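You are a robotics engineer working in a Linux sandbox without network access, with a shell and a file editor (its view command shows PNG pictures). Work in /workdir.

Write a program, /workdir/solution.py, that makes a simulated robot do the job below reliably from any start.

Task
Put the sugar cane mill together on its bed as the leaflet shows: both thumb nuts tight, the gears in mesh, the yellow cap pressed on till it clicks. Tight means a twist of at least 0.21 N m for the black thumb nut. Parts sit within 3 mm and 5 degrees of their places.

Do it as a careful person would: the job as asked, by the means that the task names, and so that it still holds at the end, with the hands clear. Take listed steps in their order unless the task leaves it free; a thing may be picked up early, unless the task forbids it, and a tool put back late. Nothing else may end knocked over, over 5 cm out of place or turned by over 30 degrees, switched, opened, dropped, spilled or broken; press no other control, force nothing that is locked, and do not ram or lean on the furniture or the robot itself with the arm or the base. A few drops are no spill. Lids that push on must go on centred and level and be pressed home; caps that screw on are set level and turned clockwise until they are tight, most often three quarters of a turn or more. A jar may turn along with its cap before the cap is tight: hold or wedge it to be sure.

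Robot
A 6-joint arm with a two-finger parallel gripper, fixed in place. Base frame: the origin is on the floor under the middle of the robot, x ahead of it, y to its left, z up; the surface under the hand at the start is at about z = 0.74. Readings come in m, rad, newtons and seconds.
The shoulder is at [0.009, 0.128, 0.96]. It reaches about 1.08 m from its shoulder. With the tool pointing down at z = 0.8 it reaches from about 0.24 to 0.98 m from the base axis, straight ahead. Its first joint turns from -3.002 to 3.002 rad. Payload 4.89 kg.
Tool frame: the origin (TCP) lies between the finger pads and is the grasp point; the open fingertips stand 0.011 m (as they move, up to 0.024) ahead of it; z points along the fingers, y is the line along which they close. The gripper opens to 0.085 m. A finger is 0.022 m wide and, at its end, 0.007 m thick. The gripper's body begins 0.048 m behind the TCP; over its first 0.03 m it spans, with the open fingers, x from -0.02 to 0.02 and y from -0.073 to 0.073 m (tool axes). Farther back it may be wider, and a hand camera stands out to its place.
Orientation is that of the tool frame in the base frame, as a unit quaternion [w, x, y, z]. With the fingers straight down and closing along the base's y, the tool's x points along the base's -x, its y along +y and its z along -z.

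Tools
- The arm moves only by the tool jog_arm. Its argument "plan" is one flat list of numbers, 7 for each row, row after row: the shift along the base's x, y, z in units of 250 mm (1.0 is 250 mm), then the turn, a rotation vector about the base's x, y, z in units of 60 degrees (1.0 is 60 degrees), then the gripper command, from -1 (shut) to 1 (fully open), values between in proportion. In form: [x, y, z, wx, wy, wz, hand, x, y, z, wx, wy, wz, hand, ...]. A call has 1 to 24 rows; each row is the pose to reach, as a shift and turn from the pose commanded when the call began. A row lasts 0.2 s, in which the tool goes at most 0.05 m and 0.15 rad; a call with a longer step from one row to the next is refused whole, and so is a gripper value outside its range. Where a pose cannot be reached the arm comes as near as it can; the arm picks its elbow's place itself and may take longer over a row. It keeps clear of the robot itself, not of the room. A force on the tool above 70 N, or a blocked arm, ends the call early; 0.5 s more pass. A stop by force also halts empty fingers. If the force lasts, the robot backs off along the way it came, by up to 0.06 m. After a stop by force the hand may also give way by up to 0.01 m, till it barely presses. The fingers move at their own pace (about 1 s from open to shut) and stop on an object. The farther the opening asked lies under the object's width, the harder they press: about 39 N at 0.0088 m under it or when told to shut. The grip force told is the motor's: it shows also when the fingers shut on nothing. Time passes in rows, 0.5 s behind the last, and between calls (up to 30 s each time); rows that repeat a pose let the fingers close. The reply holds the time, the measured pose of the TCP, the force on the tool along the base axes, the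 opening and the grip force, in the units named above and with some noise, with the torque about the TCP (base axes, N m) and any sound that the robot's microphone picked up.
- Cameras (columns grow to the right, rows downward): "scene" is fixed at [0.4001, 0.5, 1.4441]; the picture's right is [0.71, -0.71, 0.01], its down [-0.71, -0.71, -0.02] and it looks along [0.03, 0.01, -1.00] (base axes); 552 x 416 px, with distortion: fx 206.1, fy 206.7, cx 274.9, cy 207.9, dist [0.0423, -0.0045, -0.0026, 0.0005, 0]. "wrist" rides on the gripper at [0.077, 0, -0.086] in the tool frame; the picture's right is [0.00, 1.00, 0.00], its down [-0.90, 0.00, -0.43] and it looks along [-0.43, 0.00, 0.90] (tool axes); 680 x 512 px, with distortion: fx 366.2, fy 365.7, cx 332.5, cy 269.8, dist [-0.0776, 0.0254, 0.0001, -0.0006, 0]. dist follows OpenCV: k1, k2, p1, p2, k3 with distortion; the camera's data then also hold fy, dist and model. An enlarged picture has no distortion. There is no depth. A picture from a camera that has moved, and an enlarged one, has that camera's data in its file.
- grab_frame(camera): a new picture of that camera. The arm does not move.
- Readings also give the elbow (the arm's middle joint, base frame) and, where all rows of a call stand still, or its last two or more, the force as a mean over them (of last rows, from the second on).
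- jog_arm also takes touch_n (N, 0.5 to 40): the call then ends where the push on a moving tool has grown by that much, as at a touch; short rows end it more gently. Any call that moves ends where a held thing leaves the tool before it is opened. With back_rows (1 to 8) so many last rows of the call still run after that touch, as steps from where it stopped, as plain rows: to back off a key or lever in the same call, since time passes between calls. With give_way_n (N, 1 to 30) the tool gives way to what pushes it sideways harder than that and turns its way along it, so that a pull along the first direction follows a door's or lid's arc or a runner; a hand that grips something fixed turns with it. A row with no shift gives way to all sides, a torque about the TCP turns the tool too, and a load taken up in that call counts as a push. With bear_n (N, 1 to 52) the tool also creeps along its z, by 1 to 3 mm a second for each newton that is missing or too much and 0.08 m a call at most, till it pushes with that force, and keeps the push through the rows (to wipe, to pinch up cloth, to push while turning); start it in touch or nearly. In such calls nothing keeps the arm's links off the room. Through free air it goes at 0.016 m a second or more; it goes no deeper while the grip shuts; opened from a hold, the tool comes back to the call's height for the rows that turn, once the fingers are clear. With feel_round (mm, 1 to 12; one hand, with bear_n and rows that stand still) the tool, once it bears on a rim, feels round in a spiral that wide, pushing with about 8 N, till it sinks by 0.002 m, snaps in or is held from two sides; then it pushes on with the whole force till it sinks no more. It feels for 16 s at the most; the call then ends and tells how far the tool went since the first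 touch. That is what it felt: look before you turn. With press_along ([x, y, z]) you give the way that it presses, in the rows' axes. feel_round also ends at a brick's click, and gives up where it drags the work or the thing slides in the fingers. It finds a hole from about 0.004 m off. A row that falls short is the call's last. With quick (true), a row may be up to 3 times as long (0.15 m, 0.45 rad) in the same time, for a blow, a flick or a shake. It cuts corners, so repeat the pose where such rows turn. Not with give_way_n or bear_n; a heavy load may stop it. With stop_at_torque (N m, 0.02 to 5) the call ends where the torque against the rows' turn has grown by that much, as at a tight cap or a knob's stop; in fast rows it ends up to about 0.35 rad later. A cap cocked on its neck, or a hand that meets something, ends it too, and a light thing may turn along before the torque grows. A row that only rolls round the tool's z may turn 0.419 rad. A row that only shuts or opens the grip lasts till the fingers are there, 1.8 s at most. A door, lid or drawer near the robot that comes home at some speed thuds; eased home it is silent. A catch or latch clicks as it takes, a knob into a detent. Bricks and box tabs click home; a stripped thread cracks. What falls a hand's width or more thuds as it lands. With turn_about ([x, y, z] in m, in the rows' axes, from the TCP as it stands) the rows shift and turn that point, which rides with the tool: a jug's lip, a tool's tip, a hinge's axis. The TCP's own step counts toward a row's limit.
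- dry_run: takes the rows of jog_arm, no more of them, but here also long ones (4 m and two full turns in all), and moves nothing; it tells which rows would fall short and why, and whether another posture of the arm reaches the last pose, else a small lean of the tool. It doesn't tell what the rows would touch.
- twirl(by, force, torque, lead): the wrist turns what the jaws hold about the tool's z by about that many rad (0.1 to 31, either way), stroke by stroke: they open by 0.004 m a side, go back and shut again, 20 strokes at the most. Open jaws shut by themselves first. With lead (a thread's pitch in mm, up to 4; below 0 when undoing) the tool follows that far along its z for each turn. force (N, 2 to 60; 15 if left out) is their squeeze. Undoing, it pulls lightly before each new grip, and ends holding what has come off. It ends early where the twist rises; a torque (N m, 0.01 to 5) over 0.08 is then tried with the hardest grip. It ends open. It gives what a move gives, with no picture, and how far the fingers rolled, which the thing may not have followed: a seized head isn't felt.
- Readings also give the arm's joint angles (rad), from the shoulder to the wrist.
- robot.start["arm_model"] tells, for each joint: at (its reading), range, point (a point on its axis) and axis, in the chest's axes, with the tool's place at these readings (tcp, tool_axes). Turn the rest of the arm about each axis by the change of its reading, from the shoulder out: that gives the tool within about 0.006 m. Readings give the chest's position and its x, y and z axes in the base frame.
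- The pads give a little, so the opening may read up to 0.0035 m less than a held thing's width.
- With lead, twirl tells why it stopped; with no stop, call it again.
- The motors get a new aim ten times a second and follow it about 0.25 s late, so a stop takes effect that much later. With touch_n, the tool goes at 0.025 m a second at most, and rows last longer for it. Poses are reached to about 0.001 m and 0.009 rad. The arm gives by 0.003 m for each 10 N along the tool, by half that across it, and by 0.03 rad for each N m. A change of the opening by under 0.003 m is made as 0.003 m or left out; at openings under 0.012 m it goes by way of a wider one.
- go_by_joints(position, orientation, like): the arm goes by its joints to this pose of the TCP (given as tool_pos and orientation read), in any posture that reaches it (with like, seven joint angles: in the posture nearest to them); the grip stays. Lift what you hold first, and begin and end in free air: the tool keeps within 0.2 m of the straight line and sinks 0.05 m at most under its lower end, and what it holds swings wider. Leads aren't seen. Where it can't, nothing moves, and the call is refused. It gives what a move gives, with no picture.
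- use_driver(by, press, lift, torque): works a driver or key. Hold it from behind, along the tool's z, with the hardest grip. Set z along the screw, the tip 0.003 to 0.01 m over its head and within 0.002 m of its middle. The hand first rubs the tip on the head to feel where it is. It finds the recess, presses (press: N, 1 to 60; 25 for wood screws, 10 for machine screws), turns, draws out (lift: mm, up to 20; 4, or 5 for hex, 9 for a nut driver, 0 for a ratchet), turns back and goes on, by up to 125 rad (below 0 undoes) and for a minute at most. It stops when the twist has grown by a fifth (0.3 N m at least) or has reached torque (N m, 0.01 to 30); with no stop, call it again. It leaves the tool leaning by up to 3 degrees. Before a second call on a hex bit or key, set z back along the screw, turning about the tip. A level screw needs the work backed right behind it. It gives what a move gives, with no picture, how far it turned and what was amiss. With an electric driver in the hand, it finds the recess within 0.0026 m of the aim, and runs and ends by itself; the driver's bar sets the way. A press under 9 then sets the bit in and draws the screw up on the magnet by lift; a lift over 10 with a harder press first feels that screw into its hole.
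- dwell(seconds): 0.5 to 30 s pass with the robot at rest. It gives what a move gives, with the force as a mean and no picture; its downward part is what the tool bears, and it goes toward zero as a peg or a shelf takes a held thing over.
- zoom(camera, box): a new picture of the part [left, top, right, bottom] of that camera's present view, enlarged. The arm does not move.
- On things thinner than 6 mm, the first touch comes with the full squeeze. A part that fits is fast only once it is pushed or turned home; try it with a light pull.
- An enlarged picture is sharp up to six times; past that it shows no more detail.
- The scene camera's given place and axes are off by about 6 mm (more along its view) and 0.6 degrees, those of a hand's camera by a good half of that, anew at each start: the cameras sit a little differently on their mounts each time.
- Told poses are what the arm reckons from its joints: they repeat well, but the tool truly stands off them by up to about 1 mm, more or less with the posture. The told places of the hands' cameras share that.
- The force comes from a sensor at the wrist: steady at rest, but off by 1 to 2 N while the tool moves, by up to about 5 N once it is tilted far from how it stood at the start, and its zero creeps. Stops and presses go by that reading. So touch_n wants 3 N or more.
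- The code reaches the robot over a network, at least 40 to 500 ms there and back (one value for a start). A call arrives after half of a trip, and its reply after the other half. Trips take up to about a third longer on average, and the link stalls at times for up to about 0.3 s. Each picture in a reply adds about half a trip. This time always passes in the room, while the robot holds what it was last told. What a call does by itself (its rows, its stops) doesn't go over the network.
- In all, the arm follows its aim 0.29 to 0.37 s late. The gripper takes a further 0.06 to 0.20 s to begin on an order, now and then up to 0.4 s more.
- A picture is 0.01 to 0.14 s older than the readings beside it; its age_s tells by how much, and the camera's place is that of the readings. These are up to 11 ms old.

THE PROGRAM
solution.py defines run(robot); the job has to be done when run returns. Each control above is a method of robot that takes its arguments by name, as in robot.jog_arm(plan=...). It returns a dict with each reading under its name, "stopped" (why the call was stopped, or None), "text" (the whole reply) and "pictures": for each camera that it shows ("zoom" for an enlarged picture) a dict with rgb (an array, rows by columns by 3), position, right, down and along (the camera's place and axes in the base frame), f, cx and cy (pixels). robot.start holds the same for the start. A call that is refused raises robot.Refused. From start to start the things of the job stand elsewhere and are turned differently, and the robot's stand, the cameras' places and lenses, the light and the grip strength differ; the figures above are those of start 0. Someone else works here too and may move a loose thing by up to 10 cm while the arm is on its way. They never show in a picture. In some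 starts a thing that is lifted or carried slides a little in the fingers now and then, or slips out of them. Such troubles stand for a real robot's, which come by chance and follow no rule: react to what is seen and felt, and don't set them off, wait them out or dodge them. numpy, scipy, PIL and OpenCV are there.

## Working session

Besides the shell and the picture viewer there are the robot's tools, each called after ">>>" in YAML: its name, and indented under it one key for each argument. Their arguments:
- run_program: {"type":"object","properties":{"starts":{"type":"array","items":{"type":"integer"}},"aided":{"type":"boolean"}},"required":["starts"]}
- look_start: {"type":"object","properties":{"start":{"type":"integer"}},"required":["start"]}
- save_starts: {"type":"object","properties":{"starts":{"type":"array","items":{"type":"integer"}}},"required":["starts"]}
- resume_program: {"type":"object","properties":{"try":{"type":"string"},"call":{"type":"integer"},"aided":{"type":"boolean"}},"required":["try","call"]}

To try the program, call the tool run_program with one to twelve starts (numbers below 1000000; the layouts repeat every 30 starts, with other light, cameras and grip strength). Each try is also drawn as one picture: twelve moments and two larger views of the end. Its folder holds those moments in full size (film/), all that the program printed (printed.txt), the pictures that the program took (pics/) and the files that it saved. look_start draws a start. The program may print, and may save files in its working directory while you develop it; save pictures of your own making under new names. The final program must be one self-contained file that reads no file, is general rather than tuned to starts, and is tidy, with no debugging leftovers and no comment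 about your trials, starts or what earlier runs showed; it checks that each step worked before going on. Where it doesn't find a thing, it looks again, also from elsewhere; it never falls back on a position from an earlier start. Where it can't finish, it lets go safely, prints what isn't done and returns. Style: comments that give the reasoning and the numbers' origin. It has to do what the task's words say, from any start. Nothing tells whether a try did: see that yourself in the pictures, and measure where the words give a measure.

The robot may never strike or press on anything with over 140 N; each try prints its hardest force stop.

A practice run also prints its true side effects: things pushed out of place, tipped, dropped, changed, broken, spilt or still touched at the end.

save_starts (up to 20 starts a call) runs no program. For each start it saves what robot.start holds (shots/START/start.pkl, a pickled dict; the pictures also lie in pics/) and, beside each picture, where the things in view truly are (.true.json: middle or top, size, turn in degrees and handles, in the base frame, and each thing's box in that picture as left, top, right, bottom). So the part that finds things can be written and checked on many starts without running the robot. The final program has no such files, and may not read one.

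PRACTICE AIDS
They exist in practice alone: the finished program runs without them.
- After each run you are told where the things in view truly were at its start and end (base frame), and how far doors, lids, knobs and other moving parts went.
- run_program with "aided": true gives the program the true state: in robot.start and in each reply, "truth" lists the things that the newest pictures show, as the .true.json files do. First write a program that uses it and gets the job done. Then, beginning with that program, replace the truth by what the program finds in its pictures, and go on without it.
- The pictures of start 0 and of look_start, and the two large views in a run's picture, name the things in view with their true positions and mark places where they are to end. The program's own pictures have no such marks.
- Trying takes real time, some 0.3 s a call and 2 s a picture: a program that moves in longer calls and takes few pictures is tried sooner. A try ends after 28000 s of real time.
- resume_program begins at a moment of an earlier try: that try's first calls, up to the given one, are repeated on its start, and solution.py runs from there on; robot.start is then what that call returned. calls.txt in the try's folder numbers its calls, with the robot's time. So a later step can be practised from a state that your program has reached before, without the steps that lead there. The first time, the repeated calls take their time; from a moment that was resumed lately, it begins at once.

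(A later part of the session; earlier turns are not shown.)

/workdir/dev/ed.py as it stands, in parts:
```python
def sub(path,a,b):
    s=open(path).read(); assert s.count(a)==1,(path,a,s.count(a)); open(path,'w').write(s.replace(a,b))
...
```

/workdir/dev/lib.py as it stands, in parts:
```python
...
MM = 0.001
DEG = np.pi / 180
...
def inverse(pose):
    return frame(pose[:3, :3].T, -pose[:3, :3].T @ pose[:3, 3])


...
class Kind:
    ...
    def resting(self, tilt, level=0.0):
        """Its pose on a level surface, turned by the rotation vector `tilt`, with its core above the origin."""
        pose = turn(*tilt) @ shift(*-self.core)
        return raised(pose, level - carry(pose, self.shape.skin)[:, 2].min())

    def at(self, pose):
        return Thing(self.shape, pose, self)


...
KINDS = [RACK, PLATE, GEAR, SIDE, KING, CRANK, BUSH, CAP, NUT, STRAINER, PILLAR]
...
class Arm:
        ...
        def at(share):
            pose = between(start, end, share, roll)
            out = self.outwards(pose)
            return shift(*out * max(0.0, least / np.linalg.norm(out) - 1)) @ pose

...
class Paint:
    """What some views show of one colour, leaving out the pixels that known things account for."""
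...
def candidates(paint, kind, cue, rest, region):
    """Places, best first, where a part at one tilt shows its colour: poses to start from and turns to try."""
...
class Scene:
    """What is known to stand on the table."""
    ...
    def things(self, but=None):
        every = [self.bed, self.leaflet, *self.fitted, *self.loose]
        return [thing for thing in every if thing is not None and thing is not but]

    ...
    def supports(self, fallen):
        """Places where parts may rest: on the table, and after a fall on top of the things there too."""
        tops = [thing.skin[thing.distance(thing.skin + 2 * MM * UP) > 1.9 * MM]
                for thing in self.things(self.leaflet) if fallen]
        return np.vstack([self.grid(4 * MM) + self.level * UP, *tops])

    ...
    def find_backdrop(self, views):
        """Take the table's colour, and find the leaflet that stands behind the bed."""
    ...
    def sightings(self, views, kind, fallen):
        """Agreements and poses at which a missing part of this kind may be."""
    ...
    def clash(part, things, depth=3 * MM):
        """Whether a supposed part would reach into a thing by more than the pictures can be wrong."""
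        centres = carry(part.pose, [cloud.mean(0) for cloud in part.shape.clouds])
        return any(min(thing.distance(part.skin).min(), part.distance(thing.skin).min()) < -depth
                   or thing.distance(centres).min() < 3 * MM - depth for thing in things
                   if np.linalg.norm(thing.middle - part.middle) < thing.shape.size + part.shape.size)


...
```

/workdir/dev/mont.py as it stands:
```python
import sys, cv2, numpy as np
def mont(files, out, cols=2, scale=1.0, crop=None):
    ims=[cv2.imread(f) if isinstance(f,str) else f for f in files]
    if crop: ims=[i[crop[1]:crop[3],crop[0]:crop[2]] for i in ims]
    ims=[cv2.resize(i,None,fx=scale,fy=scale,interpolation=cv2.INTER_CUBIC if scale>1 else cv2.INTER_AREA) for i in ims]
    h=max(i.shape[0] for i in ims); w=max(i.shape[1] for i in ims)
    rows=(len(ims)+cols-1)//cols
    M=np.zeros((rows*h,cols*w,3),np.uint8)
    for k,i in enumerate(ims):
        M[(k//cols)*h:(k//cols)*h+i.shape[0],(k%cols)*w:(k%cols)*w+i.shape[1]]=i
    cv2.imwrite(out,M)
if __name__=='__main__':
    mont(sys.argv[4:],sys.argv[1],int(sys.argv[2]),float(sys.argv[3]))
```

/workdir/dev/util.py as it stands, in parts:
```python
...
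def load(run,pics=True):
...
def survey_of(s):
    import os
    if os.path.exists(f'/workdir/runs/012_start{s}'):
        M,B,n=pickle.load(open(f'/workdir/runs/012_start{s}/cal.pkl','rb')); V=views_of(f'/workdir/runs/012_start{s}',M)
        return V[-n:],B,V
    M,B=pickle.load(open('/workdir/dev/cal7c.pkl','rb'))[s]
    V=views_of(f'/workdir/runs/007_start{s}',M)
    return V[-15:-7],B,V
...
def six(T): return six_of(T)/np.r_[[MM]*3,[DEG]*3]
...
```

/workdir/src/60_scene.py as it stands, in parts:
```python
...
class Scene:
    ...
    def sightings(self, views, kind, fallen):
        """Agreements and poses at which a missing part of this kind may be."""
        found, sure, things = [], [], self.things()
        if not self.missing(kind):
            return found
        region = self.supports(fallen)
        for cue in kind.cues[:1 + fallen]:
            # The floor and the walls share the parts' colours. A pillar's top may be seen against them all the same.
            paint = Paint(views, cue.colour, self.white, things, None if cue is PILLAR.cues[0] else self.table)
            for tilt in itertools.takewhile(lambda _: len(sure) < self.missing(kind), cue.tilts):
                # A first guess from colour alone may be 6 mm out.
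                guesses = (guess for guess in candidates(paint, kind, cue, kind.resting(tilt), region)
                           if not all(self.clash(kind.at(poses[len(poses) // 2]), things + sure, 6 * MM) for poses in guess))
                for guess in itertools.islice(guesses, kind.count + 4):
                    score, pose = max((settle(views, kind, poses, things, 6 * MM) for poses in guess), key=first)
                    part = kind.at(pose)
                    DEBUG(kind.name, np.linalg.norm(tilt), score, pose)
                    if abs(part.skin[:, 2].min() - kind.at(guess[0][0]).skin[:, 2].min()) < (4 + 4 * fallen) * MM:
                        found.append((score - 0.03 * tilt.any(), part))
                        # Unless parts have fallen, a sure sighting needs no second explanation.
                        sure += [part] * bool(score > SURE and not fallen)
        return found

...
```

```bash
cd /workdir && cat src/90_job.py
```

```text
# ---------------------------------------------------------------------------- the job

MOST_GOES = 10                            # at one step, counting those that only move a part out or aside
THREAD_PITCH = 1.25 * MM                  # of the studs, which are M8
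NUT_TORQUE = 0.3                          # N m: well over the 0.21 asked, far under what strips M8
FREE_ABOVE = {NUT: 7.5 * MM, CAP: 1 * MM}               # where a part meets its thread or its catch
# Every edge that a part can catch on is 9 mm or more above its seat. Nearer than this it is past
# them all and its own weight takes it home, while a picture tells its height to 4 mm only.
PAST_CATCHES = 5.5 * MM
SWAY = {GEAR: 12 * DEG, CRANK: 8 * DEG, PLATE: 1 * DEG}     # turns that find a square, a tooth gap or the studs


class Hold:
    """A part in the fingers; `pose` is its pose in the tool's axes."""

    def __init__(self, arm, plan):
        self.arm, self.part, self.grasp = arm, plan.part, plan.grasp
        # The pads centre the part and square it up; the rest of the hand's small miss remains.
        miss = six_of(inverse(arm.pose) @ self.part.pose @ self.grasp.tool)
        self.pose = twist(miss * (1, 0, 1, 0, 1, 0)) @ inverse(self.grasp.tool)

    @property
    def thing(self):
        return self.part.kind.at(self.arm.pose @ self.pose)

    def height(self, goal):
        return self.thing.pose[2, 3] - goal[2, 3]

    def follow_slide(self):
        """Look at the part and allow for how it has slid or tilted between the pads; whether it was seen."""
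        arm, shape, pose = self.arm, self.part.shape, self.thing.pose
        pads, axes = arm.pose @ shift(z=self.grasp.tip - 8 * MM), arm.pose[:3, :3].T
        views = [arm.picture(carry(pose, shape.middle), 0.03 + 3 * shape.size)]
        spread = [1 * MM, 0.3 * MM, 1 * MM, 0.005, 0.02, 0.04 if self.part.kind is GEAR else 0.003]
        # Depth and tilt show poorly, so the simpler explanations get a head start: no change, then a plain slide.
        options = [(search(views, shape, [pose], offsets_within(0.7 * MM, 0.35 * MM) @ axes)[0] + 0.08, pose)]
        for tilt, credit in ((0, 0.02), (16 * DEG, 0)):
            poses = [pads @ turn(y=angle) @ inverse(pads) @ pose for angle in spaced(-tilt, tilt, 2 * DEG)]
            slid = search(views, shape, poses, offsets_within(0.01, 0.5 * MM)[:, (0, 2, 1)] @ axes, blur=2.5)[1]
            slid = fit(views, shape, slid, spread, pads, widths=(3, 2, 1))
            options.append((search(views, shape, [slid])[0] + credit, slid))
        score, pose = max(options, key=first)
        DEBUG("in hand " + str([round(float(s), 2) for s, _ in options]), 0, score, inverse(arm.pose) @ pose @ inverse(self.pose))
        if score > LIKELY:
            self.pose = inverse(arm.pose) @ pose
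        return score > LIKELY


class Job:
    """Carries out the leaflet's steps in their order, going at each again until it is seen to be done."""

    def __init__(self, robot):
        self.robot, self.arm = robot, Arm(robot)
        self.lookout = Lookout(self.arm)
        self.places, self.hold = [], None
        self.lost_at = None         # where a part left the fingers
        self.missed_at = None       # where the look from just above last failed to show a part

    @property
    def scene(self):
        return self.lookout.scene

    def persist(self, name, go):
        """Repeat `go` until it reports success, looking from another side after each setback."""
        for _ in range(MOST_GOES):
            try:
                self.clear_hand()
                if go():
                    self.lookout.bearing = 0.0
                    return
            except (Setback, self.robot.Refused) as setback:
                print(f"{name}: {setback}")
                self.lookout.bearing = next(self.lookout.bearings)
        raise GiveUp(f"{name}: no success in {MOST_GOES} goes")

    def set_up(self):
        self.lookout.set_up()
        self.places = [Place(self.scene.bed.pose, *step) for step in STEPS]
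        return True

    def assemble(self):
        self.persist("finding the mill", self.set_up)
        try:
            self.persist("clearing round the bed", self.clear_ground)
        except GiveUp as reason:
            print(f"{reason}; going on all the same")
        for place in self.places:
            self.persist(place.kind.name, lambda: self.go_at(place))

    # -- one step

    def go_at(self, place):
        """One go at a step, or at moving a part so that the next go can take it; whether the step is done."""
        kind, part = place.kind, None
        if place.tried and self.scene.missing(kind):
            middle = carry(place.pose, kind.shape.middle)
            part = self.lookout.on_place(place, self.lookout.look(
                middle, 0.28, 0.07 + 2.4 * kind.shape.size, self.lookout.bearing, part=kind.at(place.pose)))
            if self.approve(place, part):
                return True
        if part:
            plan = self.in_place(place, fitting_grasps(kind), part.pose[2, 3] - place.pose[2, 3])
            self.grip(plan)
            self.hold = Hold(self.arm, plan)
        else:
            if place.tried and kind in (GEAR, CRANK):
                self.square_up(place)
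            plan = self.plan_for(place)
            if plan is None:
                return False
            self.take(plan)
            self.bring(place, plan.goal)
        if not self.lower(place, plan.goal):
            self.bring(place, plan.goal)
            if not self.lower(place, plan.goal):
                raise Setback("it would not go down to its seat")
        if kind is NUT:
            place.fastened = self.tighten(plan.goal)
        if kind is CAP:
            place.fastened = self.press_home()
        self.let_go(6 * MM, 0.03)
        self.arm.set_opening(FULL_OPENING)
        view = self.arm.picture(carry(place.pose, kind.shape.middle), 0.05 + 2.4 * kind.shape.size)
        if not self.approve(place, self.lookout.on_place(place, view)):
            raise Setback("it was not seen to be home" if place.fastened else "it is not fast")
        return True

    def approve(self, place, part):
        """Count a step as done if its part is fastened and was seen down on its seat."""
        place.done = bool(part and place.fastened and apart(part.pose, place.pose) < PAST_CATCHES)
        if place.done:
            self.scene.fitted.append(place.kind.at(frame(part.pose[:3, :3], place.pose[:3, 3])))
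            self.lost_at = None
        return place.done

    def plan_for(self, place):
        """The plan to fit a part that has just been looked at; None if something had to be moved first."""
        scene, kind = self.scene, place.kind
        if scene.missing(kind) and (place.tried or not any(part.kind is kind for part in scene.loose)) or self.lost_at is not None:
            near, self.lost_at = self.lost_at, None
            self.lookout.take_stock(near, fallen=near is not None or place.tried)
        parts = sorted((part for part in scene.loose if part.kind is kind), key=lambda part: apart(part.pose, place.pose))
        if not parts:
            raise Setback("none was found")
        part = next((part for part in parts if len(parts) > 1 and Planner(self.arm, scene, part).fitting(place)), parts[0])
        if not self.lookout.inspect(part):
            raise Setback("it is no longer where it was")
        for least in (TIGHT, 0.2 * MM):
            plan = Planner(self.arm, scene, part, least).fitting(place)
            if plan or self.make_way(part, least):
                return plan
        raise Setback("there is no room to take it")

    def make_way(self, part, least):
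        """Stand a part up at a bare spot or, failing that, move a neighbour away; whether either could be done."""
        gaps = {other: part.distance(other.skin).min() for other in self.scene.loose if other is not part}
        for other in [part] + sorted((other for other in gaps if other.kind.holds and gaps[other] < 0.05), key=gaps.get):
            plan = Planner(self.arm, self.scene, other, least).staging()
            if plan:
                self.take(plan)
                if plan.grasp.lifts:
                    self.put_down(plan.goal)
                else:
                    self.scene.loose.append(self.let_go(7 * MM))
                return True
        return False

    def clear_ground(self):
        """While the bed is bare, move a part that the growing mill would hem in; whether there was none left."""
        scene = self.scene
        for part in scene.loose:
            if part.kind.holds and scene.bed.distance(part.skin).min() < 0.06:
                step = max(k for k, place in enumerate(self.places) if place.kind is part.kind)
                later = Scene(scene.bed.pose)
                later.leaflet, later.fitted = scene.leaflet, [place.kind.at(place.pose) for place in self.places[:step]]
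                if Planner(self.arm, later, part).fitting(self.places[step]) is None:
                    return self.lookout.inspect(part) and not self.make_way(part, TIGHT)
        return True

    def in_place(self, place, grasps, height=0.0):
        """Hover over a place, ready to pinch what stands `height` above its seat; the plan for that."""
        for grasp in grasps:
            goal = place.turned_for(self.lookout.room(), grasp)
            if goal is not None:
                plan = Plan(place.kind.at(raised(goal, height)), grasp)
                plan.goal = goal
                self.arm.set_opening(plan.opening)
                self.lookout.travel(raised(goal, max(place.mouth, height + grasp.back) + 5 * MM) @ grasp.tool)
                return plan
        raise Setback("there is no room for the hand at its place")

    def square_up(self, place):
        """Pinch the square shaft that a gear or the crank goes on, which turns it the right way."""
        plan = self.in_place(place, [Grasp(place.kind, (0, 0, 3), 8.4, yaw) for yaw in np.arange(4) * np.pi / 2])
        self.grip(plan)
        self.arm.set_opening(plan.opening)
        self.arm.move(raised(self.arm.pose, place.mouth + 0.02), speed=0.1)

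    # -- taking and letting go

    def take(self, plan):
        """Look at a loose part once more from just above it, grip it, and slide it free if need be."""
        arm, part, grasp = self.arm, plan.part, plan.grasp
        arm.set_opening(plan.opening)
        self.lookout.travel(part.pose @ grasp.tool @ shift(z=-grasp.back))
        seen = self.scene.confirm(part, [arm.picture(part.middle, 0.05 + 2.4 * part.shape.size)])
        # If a better view has found it at the same place since it was missed, this view is just a poor one.
        if not seen and (self.missed_at is None or apart(self.missed_at, part.pose) > 3 * MM):
            self.missed_at = part.pose
            raise Setback(f"the {part.kind.name} is no longer where it was")
        self.missed_at = None
        arm.move(part.pose @ grasp.tool @ shift(z=5 * MM - grasp.back), speed=0.05)
        self.grip(plan)
        self.scene.loose.remove(part)
        self.hold = Hold(arm, plan)
        # A part under the bed rubs on it with some 10 N.
        if plan.slide.any() and arm.feel(plan.slide + 0.5 * MM * UP, 3 * MM, 22):
            self.scene.failed.append(arm.pose)
            self.scene.loose.append(self.let_go(7 * MM))
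            raise Setback(f"the {part.kind.name} would not slide free")

    def grip(self, plan):
        """Feel the way in from the hover and close; without the part's width between the pads, back out."""
        arm, width = self.arm, plan.grasp.width
        hover, tool = arm.pose, plan.part.pose @ plan.grasp.tool
        if arm.feel(tool[:3, 3] - hover[:3, 3], 3 * MM, 5) and apart(arm.pose, tool) > 2.5 * MM:
            trouble = "the fingers met something on their way in"
        else:
            # From 8.8 mm under a thing's width on, the fingers give their full squeeze.
            arm.set_opening(width - 0.01)
            if self.grips(width):
                return
            trouble = f"the fingers closed to {arm.opening / MM:.0f} mm instead of {width / MM:.0f}"
            arm.set_opening(plan.opening)
        self.scene.failed.append(tool)
        arm.move(hover, speed=0.05)
        raise Setback(trouble)

    def grips(self, width):
        """Whether something of this width is held; the pads give by up to 3.5 mm."""
        return -3.5 * MM < self.arm.opening - width < 1.3 * MM and self.arm.squeeze > 5

    def let_go(self, wider, further=0.0):
        """Open a little and draw back along the fingers; the part as it was left."""
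        part, grasp, self.hold = self.hold.thing, self.hold.grasp, None
        self.arm.set_opening(grasp.width + wider)
        self.arm.move(self.arm.pose @ shift(z=-grasp.back - further), speed=0.08)
        return part

    def carry_over(self, goal, height):
        """Bring the held part to just over `height` above a pose, allowing for how it has slid on the way."""
        arm, hold = self.arm, self.hold
        self.lookout.travel(raised(goal, height + 0.015) @ inverse(hold.pose), [(hold.part.shape, hold.pose)])
        if not self.grips(hold.grasp.width):
            raise Setback(f"the {hold.part.kind.name} left the fingers")
        # A part that is not seen may hang lower than is thought, so the rest of its way is left to touch.
        if hold.follow_slide():
            arm.move(raised(goal, height + 6 * MM) @ inverse(hold.pose), speed=0.05)
            # A second, short move takes up most of what the joints fell short by.
            arm.move(shift(*(raised(goal, height + 4 * MM) - hold.thing.pose)[:3, 3]) @ arm.pose)

    def put_down(self, goal):
        self.carry_over(goal, 0.0)
        self.arm.feel(-UP * (self.hold.height(goal) + 8 * MM))
        self.scene.loose.append(self.let_go(0.012))

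    def clear_hand(self):
        """Put down at a bare spot what a setback has left in the fingers, or note where it was lost."""
        hold = self.hold
        if hold is None:
            return
        # A part that will not come up is caught on its place, and is safe there.
        if not self.grips(hold.grasp.width) or self.arm.feel(UP * 0.01, 2 * MM, 10):
            self.lost_at = self.let_go(7 * MM, 0.02).middle
            return
        planner = Planner(self.arm, self.scene, hold.thing)
        goal = planner.parking(hold.grasp, inverse(hold.pose))
        if goal is None:
            raise Setback(f"there is nowhere to put the {hold.part.kind.name} down")
        self.put_down(goal)

    # -- fitting

    def bring(self, place, goal):
        self.carry_over(goal, place.mouth)
        place.tried = True
        if place.room_at(self.lookout.room(), goal @ inverse(self.hold.pose), self.hold.grasp) < 0:
            raise Setback("it has slid too far in the fingers")

    def lower(self, place, goal):
        """Feel the held part down, working it in wherever it catches; whether it got to its seat."""
        arm, hold, rest = self.arm, self.hold, FREE_ABOVE.get(place.kind, 0.0)

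        def sinks(*forces):
            for force in forces:
                arm.feel(-UP * (hold.height(goal) - rest + 2.5 * MM), 1.5 * MM, force)
                if hold.height(goal) < rest + 2 * MM:
                    break
            return hold.height(goal) < rest + PAST_CATCHES

        if sinks(3, 6):
            return True
        for reach in (2, 2, 4):
            if place.kind in SWAY:
                yaws = SWAY[place.kind] * np.sin(np.linspace(0, 2 * np.pi, MOST_ROWS + 1))
                arm.follow([about(hold.thing.pose[:3, 3], yaw * UP) @ arm.pose for yaw in yaws], bear_n=4)
                if sinks(4):
                    return True
            arm.jog(np.zeros((5, 6)), bear_n=8, feel_round=reach)
            if not self.grips(hold.grasp.width):
                raise Setback("it left the fingers")
            if sinks(4, 6):
                return True
        return False

    def tighten(self, goal):
        """Run the nut down; whether the twist rose to the torque. The hand follows it to 2 mm under its seat at most."""
        for _ in range(5):
            turns = (self.hold.height(goal) + 2 * MM) / THREAD_PITCH
            if turns < 0.2:
                break
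            reply = self.robot.twirl(by=min(31, 2 * np.pi * turns), lead=THREAD_PITCH / MM, torque=NUT_TORQUE)
            if "rose to the torque" in self.arm.read(reply)["text"]:
                return True
        return False

    def press_home(self):
        """Press the cap on, harder each time, until it is heard to click; whether it was."""
        self.arm.heard = ""
        for force in (12, 18, 26):
            self.arm.feel(-UP * (2 + force / 3) * MM, 0.5 * MM, force)
            if "snap" in self.arm.heard or "click" in self.arm.heard:
                return True
        return False

    def leave(self):
        """Empty the hand, if need be onto whatever is under it, and take it well above the mill."""
        for empty in (self.clear_hand, self.set_down_here):
            try:
                empty()
                self.arm.move(raised(self.arm.pose, 0.08))
                return
            except (Setback, self.robot.Refused) as setback:
                print(f"leaving: {setback}")

    def set_down_here(self):
        if self.hold:
            self.arm.feel(-UP * (self.hold.thing.skin[:, 2].min() - self.scene.level + 5 * MM), 3 * MM)
            self.let_go(7 * MM)


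def run(robot):
    job = Job(robot)
    try:
        job.assemble()
    except GiveUp as reason:
        print(f"Giving up. {reason}")
    job.leave()
    undone = [kind.name for kind, *_ in STEPS[sum(place.done for place in job.places):]]
    print("Not fitted: " + ", ".join(undone) if undone else "The mill is together: nuts tight, cap clicked on.")
```

```bash
cd /workdir && cat dev/build.sh dev/head.py dev/tail_trace.py dev/util.py dev/t_find.py dev/t_plan.py dev/ed.py dev/replay.py
```

```text
#!/bin/bash
# build.sh TAIL : dev build; build.sh final : the real program
cd /workdir
cat src/*.py > dev/lib.py
if [ "$1" = final ]; then cp dev/lib.py solution.py; else cat dev/lib.py dev/head.py "$@" > solution.py; fi
python3 -m py_compile solution.py
# ---- dev harness ----
import pickle as _pk, time as _time, os as _os, traceback as _tb
class Rec:
    def __init__(s,robot):
        s._r=robot; s.start=robot.start; s.Refused=robot.Refused; s.n=0; s.time=robot.start['time']; s.f=open('rec.pkl','wb'); s.dump('start',{},robot.start)
    def dump(s,name,kw,d):
        d=dict(d); 
        if d.get('pictures'): d['pictures']={k:{**v,'rgb':cv2.imencode('.jpg',np.asarray(v['rgb']),[1,98,cv2.IMWRITE_JPEG_SAMPLING_FACTOR,0x111111])[1]} for k,v in d['pictures'].items()}
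        _pk.dump((name,kw,d),s.f); s.f.flush()
    def __getattr__(s,name):
        fn=getattr(s._r,name)
        def call(**kw):
            d=fn(**kw); s.n+=1; s.time=d.get('time',s.time); s.dump(name,kw,d); s.last=d
            if d.get('heard') or d.get('stopped') and 'force on the tool changed' not in d['stopped']: _log('      **',name,d.get('heard'),d.get('stopped'))
            return d
        return call
np.set_printoptions(precision=2,suppress=True,linewidth=200,legacy='1.25')
RESUME=None
_T={}
def _log(*a):
    r=_T['robot']; print(f"[{r.n:4d} {r.time:6.0f}]",*a,file=_T['f'],flush=True)
def _six(T): return six_of(T)/np.r_[[MM]*3,[DEG]*3]
def DEBUG(name,tilt,score,pose):
    if name.split()[0] in ('confirm','square','on_place','in'): _log('     ',name,round(float(score),2),_six(pose).round(1))
def _bedxy(p): return (carry(inverse(_T['job'].scene.bed.pose),p)*1e3).round(0)
def _d(a):
    if isinstance(a,Plan):
        T=a.part.pose@a.grasp.tool
        return f'<{a.part.kind.name} at {_bedxy(a.part.middle)} worth {a.worth:.1f} lean {lean(T[:3,2])/DEG:.0f} w {a.grasp.width*1e3:.0f} open {a.opening*1e3:.0f} slide {np.linalg.norm(a.slide)*1e3:.0f} lifts {a.grasp.lifts} goal_up {a.goal is not None and upright(a.goal)}>'
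    if isinstance(a,Thing): return f'<{a.kind.name} {_bedxy(a.middle)} tilt {np.arccos(np.clip(a.pose[2,2],-1,1))/DEG:.0f}>'
    if isinstance(a,Place): return a.kind.name
    if isinstance(a,np.ndarray): return str(_bedxy(a if a.ndim==1 else a[:3,3]))
    return str(a)[:30]
def _trace(cls,name,after=None,before=True):
    fn=getattr(cls,name)
    def w(self,*a,**k):
        if before: _log(name,*map(_d,a),k or '')
        try: r=fn(self,*a,**k)
        except Setback as e: _log('  !!',name,e); raise
        if after: _log('  ',name,'->',after(self,r,*a))
        return r
    setattr(cls,name,w)
def _save(job):
    sc=job.scene
    if sc is None or not job.places or job.hold: return
    _pk.dump(dict(M=job.arm.mount_error,bias=job.arm.bias,B=sc.bed.pose,white=sc.white,L=sc.leaflet and sc.leaflet.pose,parts=[[(KINDS.index(p.kind),p.pose) for p in l] for l in (sc.loose,sc.fitted)],
        places=[(p.tried,p.done,p.fastened) for p in job.places],lost=job.lost_at),open(f'state_{job.robot.n}.pkl','wb'))
def _load(job,path):
    d=_pk.load(open(path,'rb')); job.arm.mount_error,job.arm.bias=d['M'],d['bias']; sc=job.lookout.scene=Scene(d['B']); sc.white=d['white']; sc.leaflet=Thing(LEAFLET,d['L'])
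    sc.loose,sc.fitted=[[KINDS[k].at(p) for k,p in l] for l in d['parts']]; job.places=[Place(d['B'],*s) for s in STEPS]; job.lost_at=d['lost']
    for p,s in zip(job.places,d['places']): p.tried,p.done,p.fastened=s
_init=Job.__init__
def _i(self,robot): _init(self,robot); _T['job']=self
Job.__init__=_i
_ch=Job.clear_hand
def _c(self): _save(self); _ch(self)
Job.clear_hand=_c
for _n in ('go_at','take','put_down','square_up','make_way','in_place'): _trace(Job,_n)
_trace(Job,'grip',lambda s,r,*a:(round(s.arm.opening*1e3,1),s.arm.squeeze,(_six(inverse(a[0].part.pose@a[0].grasp.tool)@s.arm.pose)).round(1)),False)
_trace(Job,'lower',lambda s,r,p,g:(r,_six(inverse(g)@s.hold.thing.pose).round(1)),False)
_trace(Job,'carry_over',lambda s,r,g,h:_six(inverse(raised(g,h))@s.hold.thing.pose).round(1),False)
_trace(Job,'tighten',lambda s,r,g:(r,round(s.hold.height(g)*1e3,1)),False)
_trace(Job,'press_home',lambda s,r:(r,s.arm.heard,s.arm.force),False)
_trace(Lookout,'take_stock',lambda s,r,*a:[k.name for k in KINDS if s.scene.missing(k)])
_trace(Lookout,'survey'); _trace(Lookout,'inspect')
_trace(Lookout,'check',lambda s,r,p:(r,_d(p)),False)
_trace(Lookout,'set_up',lambda s,r:(_six(s.arm.mount_error),_six(s.scene.bed.pose)),False)
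_feel=Arm.feel
def _f(self,way,step=1*MM,force=3.0):
    p=self.pose; r=_feel(self,way,step,force)
    if r: _log('      touch after',round(apart(p,self.pose)*1e3,1),'of',round(np.linalg.norm(way)*1e3,1),'at',force,'N')
    return r
Arm.feel=_f
_run=run
def run(robot):
    robot=Rec(robot); _T.update(robot=robot,f=open('trace.txt','w'))
    if RESUME:
        Job.set_up=lambda self:_load(self,RESUME) or True
        _go=Job.go_at; Job.go_at=lambda self,place:place.done or _go(self,place)
    try: _run(robot)
    except Exception: print(_tb.format_exc())
    print('time',robot.time,'calls',robot.n)
import sys,pickle,glob; sys.path.insert(0,'/workdir/dev')
from lib import *
from mont import mont
np.set_printoptions(precision=2,suppress=True,linewidth=200)
def load(run,pics=True):
    if not str(run).startswith('/'): run=glob.glob(f'/workdir/runs/{int(run):03d}_*')[0]
    out=[]; f=open(run+'/rec.pkl','rb')
    while True:
        try: n,kw,d=pickle.load(f)
        except EOFError: return out
        if pics and d.get('pictures'):
            for v in d['pictures'].values(): v['rgb']=cv2.imdecode(v['rgb'],1)
        out.append((n,kw,d))
def overlay(view,items,k=1.5,gamma=0.8):
    im=cv2.resize((255*(view.rgb[...,::-1]/255.)**gamma).astype(np.uint8),None,fx=k,fy=k,interpolation=cv2.INTER_CUBIC)
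    for it in items:
        E,pose=it[:2]; col=it[2] if len(it)>2 else (255,0,255)
        if isinstance(E,Shape): E=view.edges(E,pose)
        for u in view.pixels(carry(pose,E[:,:3])): cv2.circle(im,tuple(np.round(((u+.5)*k-.5)*16).astype(int).tolist()),14,col,-1,cv2.LINE_AA,4)
    return im
def views_of(run,mount=np.eye(4)):
    V=[];w=0.085
    for n,kw,d in load(run):
        w=d.get('gripper_width',w)
        if n=='zoom': v=View(d['pictures']['zoom'],mount,w); v.w=w; v.truth=d.get('truth'); V.append(v)
    return V
def survey_of(s):
    import os
    if os.path.exists(f'/workdir/runs/012_start{s}'):
        M,B,n=pickle.load(open(f'/workdir/runs/012_start{s}/cal.pkl','rb')); V=views_of(f'/workdir/runs/012_start{s}',M)
        return V[-n:],B,V
    M,B=pickle.load(open('/workdir/dev/cal7c.pkl','rb'))[s]
    V=views_of(f'/workdir/runs/007_start{s}',M)
    return V[-15:-7],B,V
def cases(run,what):
    C=[c for c in pickle.load(open(f'/workdir/runs/{run}/cases.pkl','rb')) if c['what']==what]
    for c in C:
        c['view']=View({**c['meta'],'rgb':cv2.imread(c['pic'])[...,::-1].copy()},c['M'],c['opening']); c['kind']=KINDS[c['kind']]
        c['things']=[Thing(BED,p) if k=='bed' else Thing(LEAFLET,p) if k=='leaflet' else KINDS[k].at(p) for k,p in c['things']]
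    return C
def six(T): return six_of(T)/np.r_[[MM]*3,[DEG]*3]
def near_truth(c,p): return min(c['truth'],key=lambda t:np.linalg.norm(np.array(t['centre'])-p))
from util import *
import lib,time
NAMES={'brass bush':BUSH,'juice strainer':STRAINER,'pale side roller':SIDE,'dark king roller':KING,'spacer pillar':PILLAR,'green top plate':PLATE,'black thumb nut':NUT,'red gear':GEAR,'mill crank':CRANK,'yellow crank cap':CAP,'roller rack':RACK}
if __name__=='__main__':
  for s in map(int,sys.argv[1:]):
    S,B,V=survey_of(s); t=time.time(); log=[]
    lib.DEBUG=lambda n,tl,sc,p:log.append((n,round(tl/DEG),round(float(sc),2),(inverse(B)@p)[:2,3]*1e3))
    sc=Scene(B); sc.find_backdrop(S); t1=time.time(); sc.find_parts(S)
    print('== start',s,round(t1-t,1),round(time.time()-t1,1),'missing',[k.name for k in KINDS if sc.missing(k)],'doubt',[f'{p.kind.name} {p.score:.2f}' for p in sc.doubtful], sc.leaflet is not None)
    T={(t['name'],tuple(np.round(t['centre'],2))):t for v in V for t in (v.truth or [])}.values()
    for p in sc.loose:
        c=[t for t in T if NAMES.get(t['name']) is p.kind]
        t=min(c,key=lambda t:np.linalg.norm(t['centre']-p.middle)) if c else None
        if (t and np.linalg.norm(p.middle-t['centre'])>.004) or p.score<.5 or p.pose[2,2]<.9: print(f'  {p.kind.name:12s} {p.score:.2f} tilt {np.arccos(p.pose[2,2])/DEG:.0f} yaw {heading(p.pose[:3,0])/DEG:.0f}',*([(p.middle-t['centre'])*1e3,t['tilt'],t['yaw']] if t else []))
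    pickle.dump((B,sc.leaflet.pose,[(KINDS.index(p.kind),p.pose) for p in sc.loose]),open(f'/workdir/dev/scene_{s}.pkl','wb'))
    mont([overlay(v,[(v.edges(p.shape,p.pose,sc.things(p),3),p.pose) for p in sc.things()],1.3) for v in S[:2]+S[5:7]],f'/tmp/m{s}.png',2,1)
from util import *
import time,lib
class R: pass
def arm_of(s):
    run=[r for r in glob.glob(f'/workdir/runs/0[01][27]_start{s}') if '007' in r or '012' in r][0]
    f=open(run+'/rec.pkl','rb'); n,kw,d=pickle.load(f)
    for v in d['pictures'].values(): v['rgb']=cv2.imdecode(v['rgb'],1)
    r=R(); r.start=d; r.Refused=KeyError; return r
def goto(arm,T):
    j=arm.solve(T); assert j is not None; arm.pose=T; arm.joints=j
def desc(plan):
    T=plan.part.pose@plan.grasp.tool
    return f'{plan.part.kind.name} worth {plan.worth:.1f} lean {lean(T[:3,2])/DEG:.0f}->{lean((plan.goal@plan.grasp.tool)[:3,2])/DEG:.0f} w {plan.grasp.width*1e3:.0f} slide {np.linalg.norm(plan.slide)*1e3:.0f}'+' DRAG'*(not plan.grasp.lifts)+' lying'*(not upright(plan.goal))
class Fake(Job):
    def take(s,plan):
        s.plan=plan; goto(s.arm,shift(*plan.slide)@plan.part.pose@plan.grasp.tool); s.scene.loose.remove(plan.part)
    def route(s,goal,h):
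        g=s.plan.grasp; r=s.lookout.room().route(raised(goal,h+.015)@g.tool,[(hand_shape(round(g.width,3)),np.eye(4)),(s.plan.part.shape,inverse(g.tool))],.012)
        return r and [round((p[2,3]-s.scene.level)*1e3) for p in r]
    def put_down(s,goal):
        print('    stage',desc(s.plan),s.route(goal,0)); s.scene.loose.append(s.plan.part.kind.at(goal))
    def let_go(s,*a):
        print('    stage',desc(s.plan)); return s.plan.part.kind.at(s.plan.goal)
    def go_at(s,place):
        if not any(p.kind is place.kind for p in s.scene.loose): print('   none',place.kind.name); return True
        plan=s.plan_for(place)
        if plan is None: return False
        s.take(plan); r=s.route(plan.goal,place.mouth)
        if plan.worth<2 or plan.slide.any() or r is None: print('    fit',desc(plan),r)
        s.scene.fitted.append(place.kind.at(plan.goal)); return True
def job_of(s):
    B,L,parts=pickle.load(open(f'/workdir/dev/scene_{s}.pkl','rb')); J=Fake(arm_of(s))
    sc=J.lookout.scene=Scene(B); sc.leaflet=Thing(LEAFLET,L); sc.loose=[KINDS[k].at(p) for k,p in parts]
    J.lookout.set_up=lambda:None; J.lookout.inspect=lambda p:True; return J
if __name__=='__main__':
  lib.MOST_GOES=4
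  for s in map(int,sys.argv[1:]):
    J=job_of(s); print('== start',s); t0=time.time()
    try: J.assemble()
    except GiveUp as e: print('  GIVEUP',e)
    print('   total',round(time.time()-t0))
def sub(path,a,b):
    s=open(path).read(); assert s.count(a)==1,(path,a,s.count(a)); open(path,'w').write(s.replace(a,b))
def cut(path,a,b,new):
    s=open(path).read(); i=s.index(a); j=s.index(b,i) if b else len(s); open(path,'w').write(s[:i]+new+s[j:])
"""replay.py RUN : rerun the run's own program on its recorded replies; dump cases for offline work"""
import sys,os,pickle,importlib.util,numpy as np,cv2
run='/workdir/runs/'+sys.argv[1]
L=[];f=open(run+'/rec.pkl','rb')
while True:
    try: L.append(pickle.load(f))
    except EOFError: break
fs=sorted((f for f in os.listdir(run+'/pics') if f.endswith('png') and not f.startswith('000')),key=lambda f:int(f.split('_')[0]))
pf={}
for i,(n,kw,d) in enumerate(L):
    if i and d.get('pictures'): pf[i]=fs[len(pf)]
class R:
    class Refused(Exception): pass
    def __init__(s): s.n=0; s.start=s.get(0)
    def get(s,i):
        d=dict(L[i][2])
        if d.get('pictures'): d['pictures']={k:{**v,'rgb':cv2.imread(run+'/pics/'+(pf[i] if i else f'000_{k}.png'))[...,::-1].copy()} for k,v in d['pictures'].items()}
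        s.last=d; return d
    def __getattr__(s,name):
        def call(**kw):
            s.n+=1
            assert L[s.n][0]==name,(s.n,name,L[s.n][0])
            return s.get(s.n)
        return call
os.makedirs('/tmp/replay'+sys.argv[1],exist_ok=True); os.chdir('/tmp/replay'+sys.argv[1])
spec=importlib.util.spec_from_file_location('sol',run+'/solution.py'); S=importlib.util.module_from_spec(spec); spec.loader.exec_module(S)
r=R(); cases=[]
def th(t): return (S.KINDS.index(t.kind) if t.kind else 'bed' if t.shape is S.BED else 'leaflet',t.pose)
def base(): a=S._T['job'].arm; return dict(n=r.n,pic=run+'/pics/'+pf[r.n],meta={k:v for k,v in L[r.n][2]['pictures']['zoom'].items() if k!='rgb'},truth=L[r.n][2].get('truth'),M=a.mount_error,opening=a.opening)
_s=S.Hold.sight
def sight(self,guess,slide,tilt):
    res=_s(self,guess,slide,tilt)
    cases.append(dict(base(),what='sight',kind=S.KINDS.index(self.part.kind),guess=guess,first=tilt==0,tip=self.grasp.tip,res=res,pose=self.pose,things=[th(t) for t in S._T['job'].scene.things()])); return res
S.Hold.sight=sight
_o=S.Lookout.on_place
def on_place(self,place,view):
    res=_o(self,place,view)
    cases.append(dict(base(),what='on_place',kind=S.KINDS.index(place.kind),place=place.pose,mouth=place.mouth,res=res and res.pose,things=[th(t) for t in self.scene.things()])); return res
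S.Lookout.on_place=on_place
_c=S.Scene.confirm
def confirm(self,part,views,reach=0.004):
    p=part.pose; res=_c(self,part,views,reach)
    if len(views)==1 and L[r.n][0]=='zoom': cases.append(dict(base(),what='confirm',kind=S.KINDS.index(part.kind),guess=p,reach=reach,res=res,pose=part.pose,things=[th(t) for t in self.things(part)]))
    return res
S.Scene.confirm=confirm
S.run(r)
pickle.dump(cases,open(run+'/cases.pkl','wb')); print(len(cases),'cases')
```

```bash
cd /workdir && dev/build.sh dev/tail_trace.py && mkdir -p dev/scenes_bak && cp dev/scene_*.pkl dev/scenes_bak/ && cd dev && export OMP_NUM_THREADS=1 && (timeout 560 python3 -u t_find.py 0 1 3 4 5 6 7 8 9 > /tmp/f1.txt 2>&1 & timeout 560 python3 -u t_find.py 10 11 12 13 14 15 16 17 19 > /tmp/f2.txt 2>&1; wait); cat /tmp/f1.txt /tmp/f2.txt
```

```text
== start 0 2.4 46.0 missing [] doubt ['pillar 0.69', 'side roller 0.60'] True
  side roller  0.60 tilt 47 yaw -46 [-2.35  1.49 -0.85] 46 35.0
== start 1 2.4 48.4 missing [] doubt ['side roller 0.69', 'king roller 0.70', 'pillar 0.63', 'pillar 0.62', 'side roller 0.58'] True
  gear         0.49 tilt 0 yaw 62 [-1.41 -0.31 -0.58] 0 -118.0
  side roller  0.58 tilt 89 yaw 47 [-3.04 -1.39 -0.82] 90 137.0
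== start 3 1.8 14.1 missing [] doubt ['side roller 0.67', 'king roller 0.68', 'pillar 0.67', 'pillar 0.56'] True
== start 4 2.6 68.6 missing [] doubt ['crank 0.69', 'pillar 0.58', 'pillar 0.53', 'king roller 0.41'] True
  gear         0.46 tilt 0 yaw 23 [ 0.64 -0.97  0.72] 0 113.0
  king roller  0.41 tilt 90 yaw -140 [ 1.1  -0.63  0.36] 90 -70.0
== start 5 2.9 48.9 missing [] doubt ['side roller 0.68', 'side roller 0.66', 'pillar 0.62', 'king roller 0.55', 'pillar 0.52'] True
  gear         0.48 tilt 0 yaw 17 [-1.22 -0.52 -0.55] 0 -163.0
  gear         0.43 tilt 0 yaw 82 [-0.88 -0.76 -0.52] 0 -98.0
  king roller  0.55 tilt 90 yaw 176 [-0.53 -0.93 -0.93] 90 -93.0
== start 6 2.7 19.1 missing [] doubt ['king roller 0.67', 'strainer 0.66', 'pillar 0.60', 'pillar 0.56'] True
== start 7 2.6 20.3 missing [] doubt ['side roller 0.69', 'king roller 0.70', 'bush 0.64', 'pillar 0.66', 'strainer 0.61', 'pillar 0.57'] True
  gear         0.44 tilt 0 yaw 17 [0.82 0.15 0.12] 0 77.0
== start 8 3.1 17.2 missing [] doubt ['king roller 0.67', 'pillar 0.66'] True
== start 9 3.3 40.1 missing ['pillar'] doubt ['pillar 0.70', 'side roller 0.59'] True
  side roller  0.59 tilt 89 yaw 43 [-1.54  1.02 -0.76] 90 133.0
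== start 10 2.7 42.3 missing [] doubt ['side roller 0.44'] True
  side roller  0.44 tilt 90 yaw 139 [2.9  2.08 0.76] 90 -52.0
== start 11 2.5 30.7 missing [] doubt ['side roller 0.59', 'pillar 0.61'] True
  gear         0.48 tilt 0 yaw 2 [-0.62 -0.31  0.15] 0 2.0
  gear         0.47 tilt 0 yaw 12 [ 0.22 -1.02  0.12] 0 -168.0
  side roller  0.59 tilt 89 yaw 40 [-1.69 -1.38  0.28] 90 130.0
== start 12 2.0 14.8 missing [] doubt ['strainer 0.65', 'pillar 0.67', 'pillar 0.58'] True
  strainer     0.65 tilt 0 yaw -0 [-4.55 -7.2   0.53] 0 158.0
== start 13 2.3 14.4 missing [] doubt ['side roller 0.70', 'king roller 0.68', 'pillar 0.66', 'pillar 0.65'] True
== start 14 2.7 40.4 missing [] doubt ['pillar 0.69', 'king roller 0.46'] True
  king roller  0.46 tilt 91 yaw 42 [ 0.55  1.06 -0.29] 90 131.0
== start 15 3.2 41.6 missing [] doubt ['pillar 0.67', 'pillar 0.64', 'king roller 0.62'] True
== start 16 3.0 62.0 missing [] doubt ['pillar 0.63', 'side roller 0.45', 'king roller 0.60'] True
  gear         0.50 tilt 0 yaw 12 [-1.53 -0.79  0.56] 0 12.0
  side roller  0.45 tilt 71 yaw -42 [-3.03 -0.36  0.29] 72 -137.0
  king roller  0.60 tilt 90 yaw 146 [-0.84 -1.79  0.2 ] 90 56.0
== start 17 2.9 18.5 missing [] doubt ['king roller 0.69'] True
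== start 19 2.5 61.8 missing ['crank'] doubt ['side roller 0.67', 'king roller 0.68', 'pillar 0.69', 'pillar 0.69', 'side roller 0.56'] True
  side roller  0.56 tilt 89 yaw 34 [-0.19 -1.76  0.96] 90 137.0
```

```bash
cd /workdir/dev && cat t_kind.py; cat > t_k2.py <<'EOF'
from util import *
import lib,time
s=int(sys.argv[1]); name=sys.argv[2]
S,B,V=survey_of(s)
B0,L,parts=pickle.load(open(f'/workdir/dev/scenes_bak/scene_{s}.pkl','rb'))
sc=Scene(B); sc.find_backdrop(S)
kind=[k for k in KINDS if k.name==name][0]
sc.loose=[KINDS[k].at(p) for k,p in parts if KINDS.index(kind)>k]
true=[KINDS[k].at(p) for k,p in parts if KINDS[k] is kind]
for t in true: print('true',six(inverse(B)@t.pose))
lib.DEBUG=lambda n,tl,sc_,p:print(n,round(tl/DEG),round(float(sc_),2),six(inverse(B)@p))
f=sc.sightings(S,kind,False)
print([(round(a,2),six(inverse(B)@p.pose)) for a,p in f])
paint=Paint(S,kind.cues[0].colour,sc.white,sc.things(),sc.table)
for g in candidates(paint,kind,kind.cues[0],kind.resting((0,0,0)),sc.supports(False)):
    print('cand',six(inverse(B)@g[0][0]),len(g[0]),[sc.clash(kind.at(p[len(p)//2]),sc.things(),6*MM) for p in g])
EOF
OMP_NUM_THREADS=1 python3 t_k2.py 19 crank
```

```text
from t_find import *
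s=int(sys.argv[1]); kind=[k for k in KINDS if k.name.startswith(sys.argv[2])][0]
S,B,V=survey_of(s); sc=Scene(B); sc.find_backdrop(S)
for k in KINDS[:KINDS.index(kind)]:
    t=time.time(); sc.accept(sc.sightings(S,k,False),.4,False); print(k.name,round(time.time()-t,1),sc.missing(k))
log=[]; lib.DEBUG=lambda n,tl,x,p:log.append((x,tl,p))
sc.sightings(S,kind,False); ims=[]
T={tuple(np.round(t['centre'],2)):t for v in V for t in (v.truth or []) if NAMES.get(t['name']) is kind}.values()
for t in T: log.insert(0,(9,0,shift(*(t['centre']-kind.shape.middle))))
for x,tl,p in log[:12]:
    c=carry(p,kind.core); print(round(x,2),round(tl/DEG),carry(inverse(B),c)*1e3,p[:3,2],kind.at(p).skin[:,2].min()-sc.level)
    for v in [v for v in S if v.shows(c)][:2]:
        im=overlay(v,[(v.edges(kind.shape,p,(),3),p)] if x<9 else [],2); im=cv2.getRectSubPix(im,(300,300),tuple(map(float,v.pixels(c)*2))); cv2.putText(im,f'{x:.2f} {tl/DEG:.0f}',(2,14),0,.5,(255,0,0),1); ims.append(im)
if ims: mont(ims[:12],'/tmp/a.png',4,1)
true [  60.02  -13.72  -34.01    0.      0.02 -105.18]
[]
cand [ -42.23 -193.09  -34.      0.      0.     45.11] 253 [True]
cand [ -50.22 -199.92  -34.      0.      0.     45.11] 253 [True]
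cand [ -38.22 -203.92  -34.      0.      0.     45.11] 253 [True]
cand [ -51.64 -186.51  -34.      0.      0.     45.11] 253 [True]
cand [ -34.23 -185.09  -34.      0.      0.     45.11] 253 [True]
```

```bash
cd /workdir/dev && python3 - <<'EOF'
from ed import *
sub('../src/60_scene.py','''                guesses = (guess for guess in candidates(paint, kind, cue, kind.resting(tilt), region)
                           if not all(self.clash(kind.at(poses[len(poses) // 2]), things + sure, 6 * MM) for poses in guess))
''','''                guesses = (guess for guess in candidates(paint, kind, cue, kind.resting(tilt), region)
                           if not all(self.clash(kind.at(pose), things + sure, 6 * MM)
                                      for poses in guess for pose in poses[len(poses) // 2 % 10::10]))
''')
EOF
./build.sh dev/tail_trace.py; OMP_NUM_THREADS=1 python3 t_k2.py 19 crank; tail -40 ../runs/015_start4/trace.txt | cut -c1-200; ls ../runs/015_start4 | head -50
```

```text
true [  60.02  -13.72  -34.01    0.      0.02 -105.18]
crank 0 0.8 [  59.53  -14.16  -34.04   -0.02    0.02 -104.93]
[(np.float64(0.8), array([  59.53,  -14.16,  -34.04,   -0.02,    0.02, -104.93]))]
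cand [ -42.23 -193.09  -34.      0.      0.     45.11] 253 [True]
cand [ -50.22 -199.92  -34.      0.      0.     45.11] 253 [True]
cand [ -38.22 -203.92  -34.      0.      0.     45.11] 253 [True]
cand [ -51.64 -186.51  -34.      0.      0.     45.11] 253 [True]
cand [ -34.23 -185.09  -34.      0.      0.     45.11] 253 [True]
[ 495   1015] survey 
[ 515   1053] survey 
[ 531   1084]    take_stock -> ['pillar']
[ 531   1084]   !! go_at none was found
[ 531   1084] go_at pillar 
[ 531   1084] take_stock None {'fallen': False}
[ 531   1084] survey 
[ 551   1120] survey 
[ 567   1150]    take_stock -> ['pillar']
[ 567   1150]   !! go_at none was found
[ 567   1150] go_at pillar 
[ 567   1150] take_stock None {'fallen': False}
[ 567   1150] survey 
[ 587   1185] survey 
[ 603   1215]    take_stock -> ['pillar']
[ 603   1215]   !! go_at none was found
[ 603   1215] go_at pillar 
[ 603   1215] take_stock None {'fallen': False}
[ 603   1215] survey 
[ 623   1253] survey 
[ 639   1284]    take_stock -> ['pillar']
[ 639   1284]   !! go_at none was found
[ 639   1284] go_at pillar 
[ 639   1284] take_stock None {'fallen': False}
[ 639   1284] survey 
[ 659   1322] survey 
[ 675   1351]    take_stock -> ['pillar']
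[ 675   1351]   !! go_at none was found
[ 675   1351] go_at pillar 
[ 675   1351] take_stock None {'fallen': False}
[ 675   1351] survey 
[ 695   1388] survey 
[ 711   1419]    take_stock -> ['pillar']
[ 711   1419]   !! go_at none was found
[ 711   1419] go_at pillar 
[ 711   1419] take_stock None {'fallen': False}
[ 711   1419] survey 
[ 731   1457] survey 
[ 747   1488]    take_stock -> ['pillar']
[ 747   1488]   !! go_at none was found
calls.txt
film
film.png
pics
printed.txt
rec.pkl
solution.py
state_103.pkl
state_124.pkl
state_142.pkl
state_160.pkl
state_178.pkl
state_197.pkl
state_217.pkl
state_236.pkl
state_253.pkl
state_274.pkl
state_292.pkl
state_366.pkl
state_387.pkl
state_423.pkl
state_44.pkl
state_459.pkl
state_495.pkl
state_531.pkl
state_567.pkl
state_57.pkl
state_603.pkl
state_639.pkl
state_675.pkl
state_711.pkl
state_74.pkl
state_747.pkl
state_86.pkl
trace.txt
```

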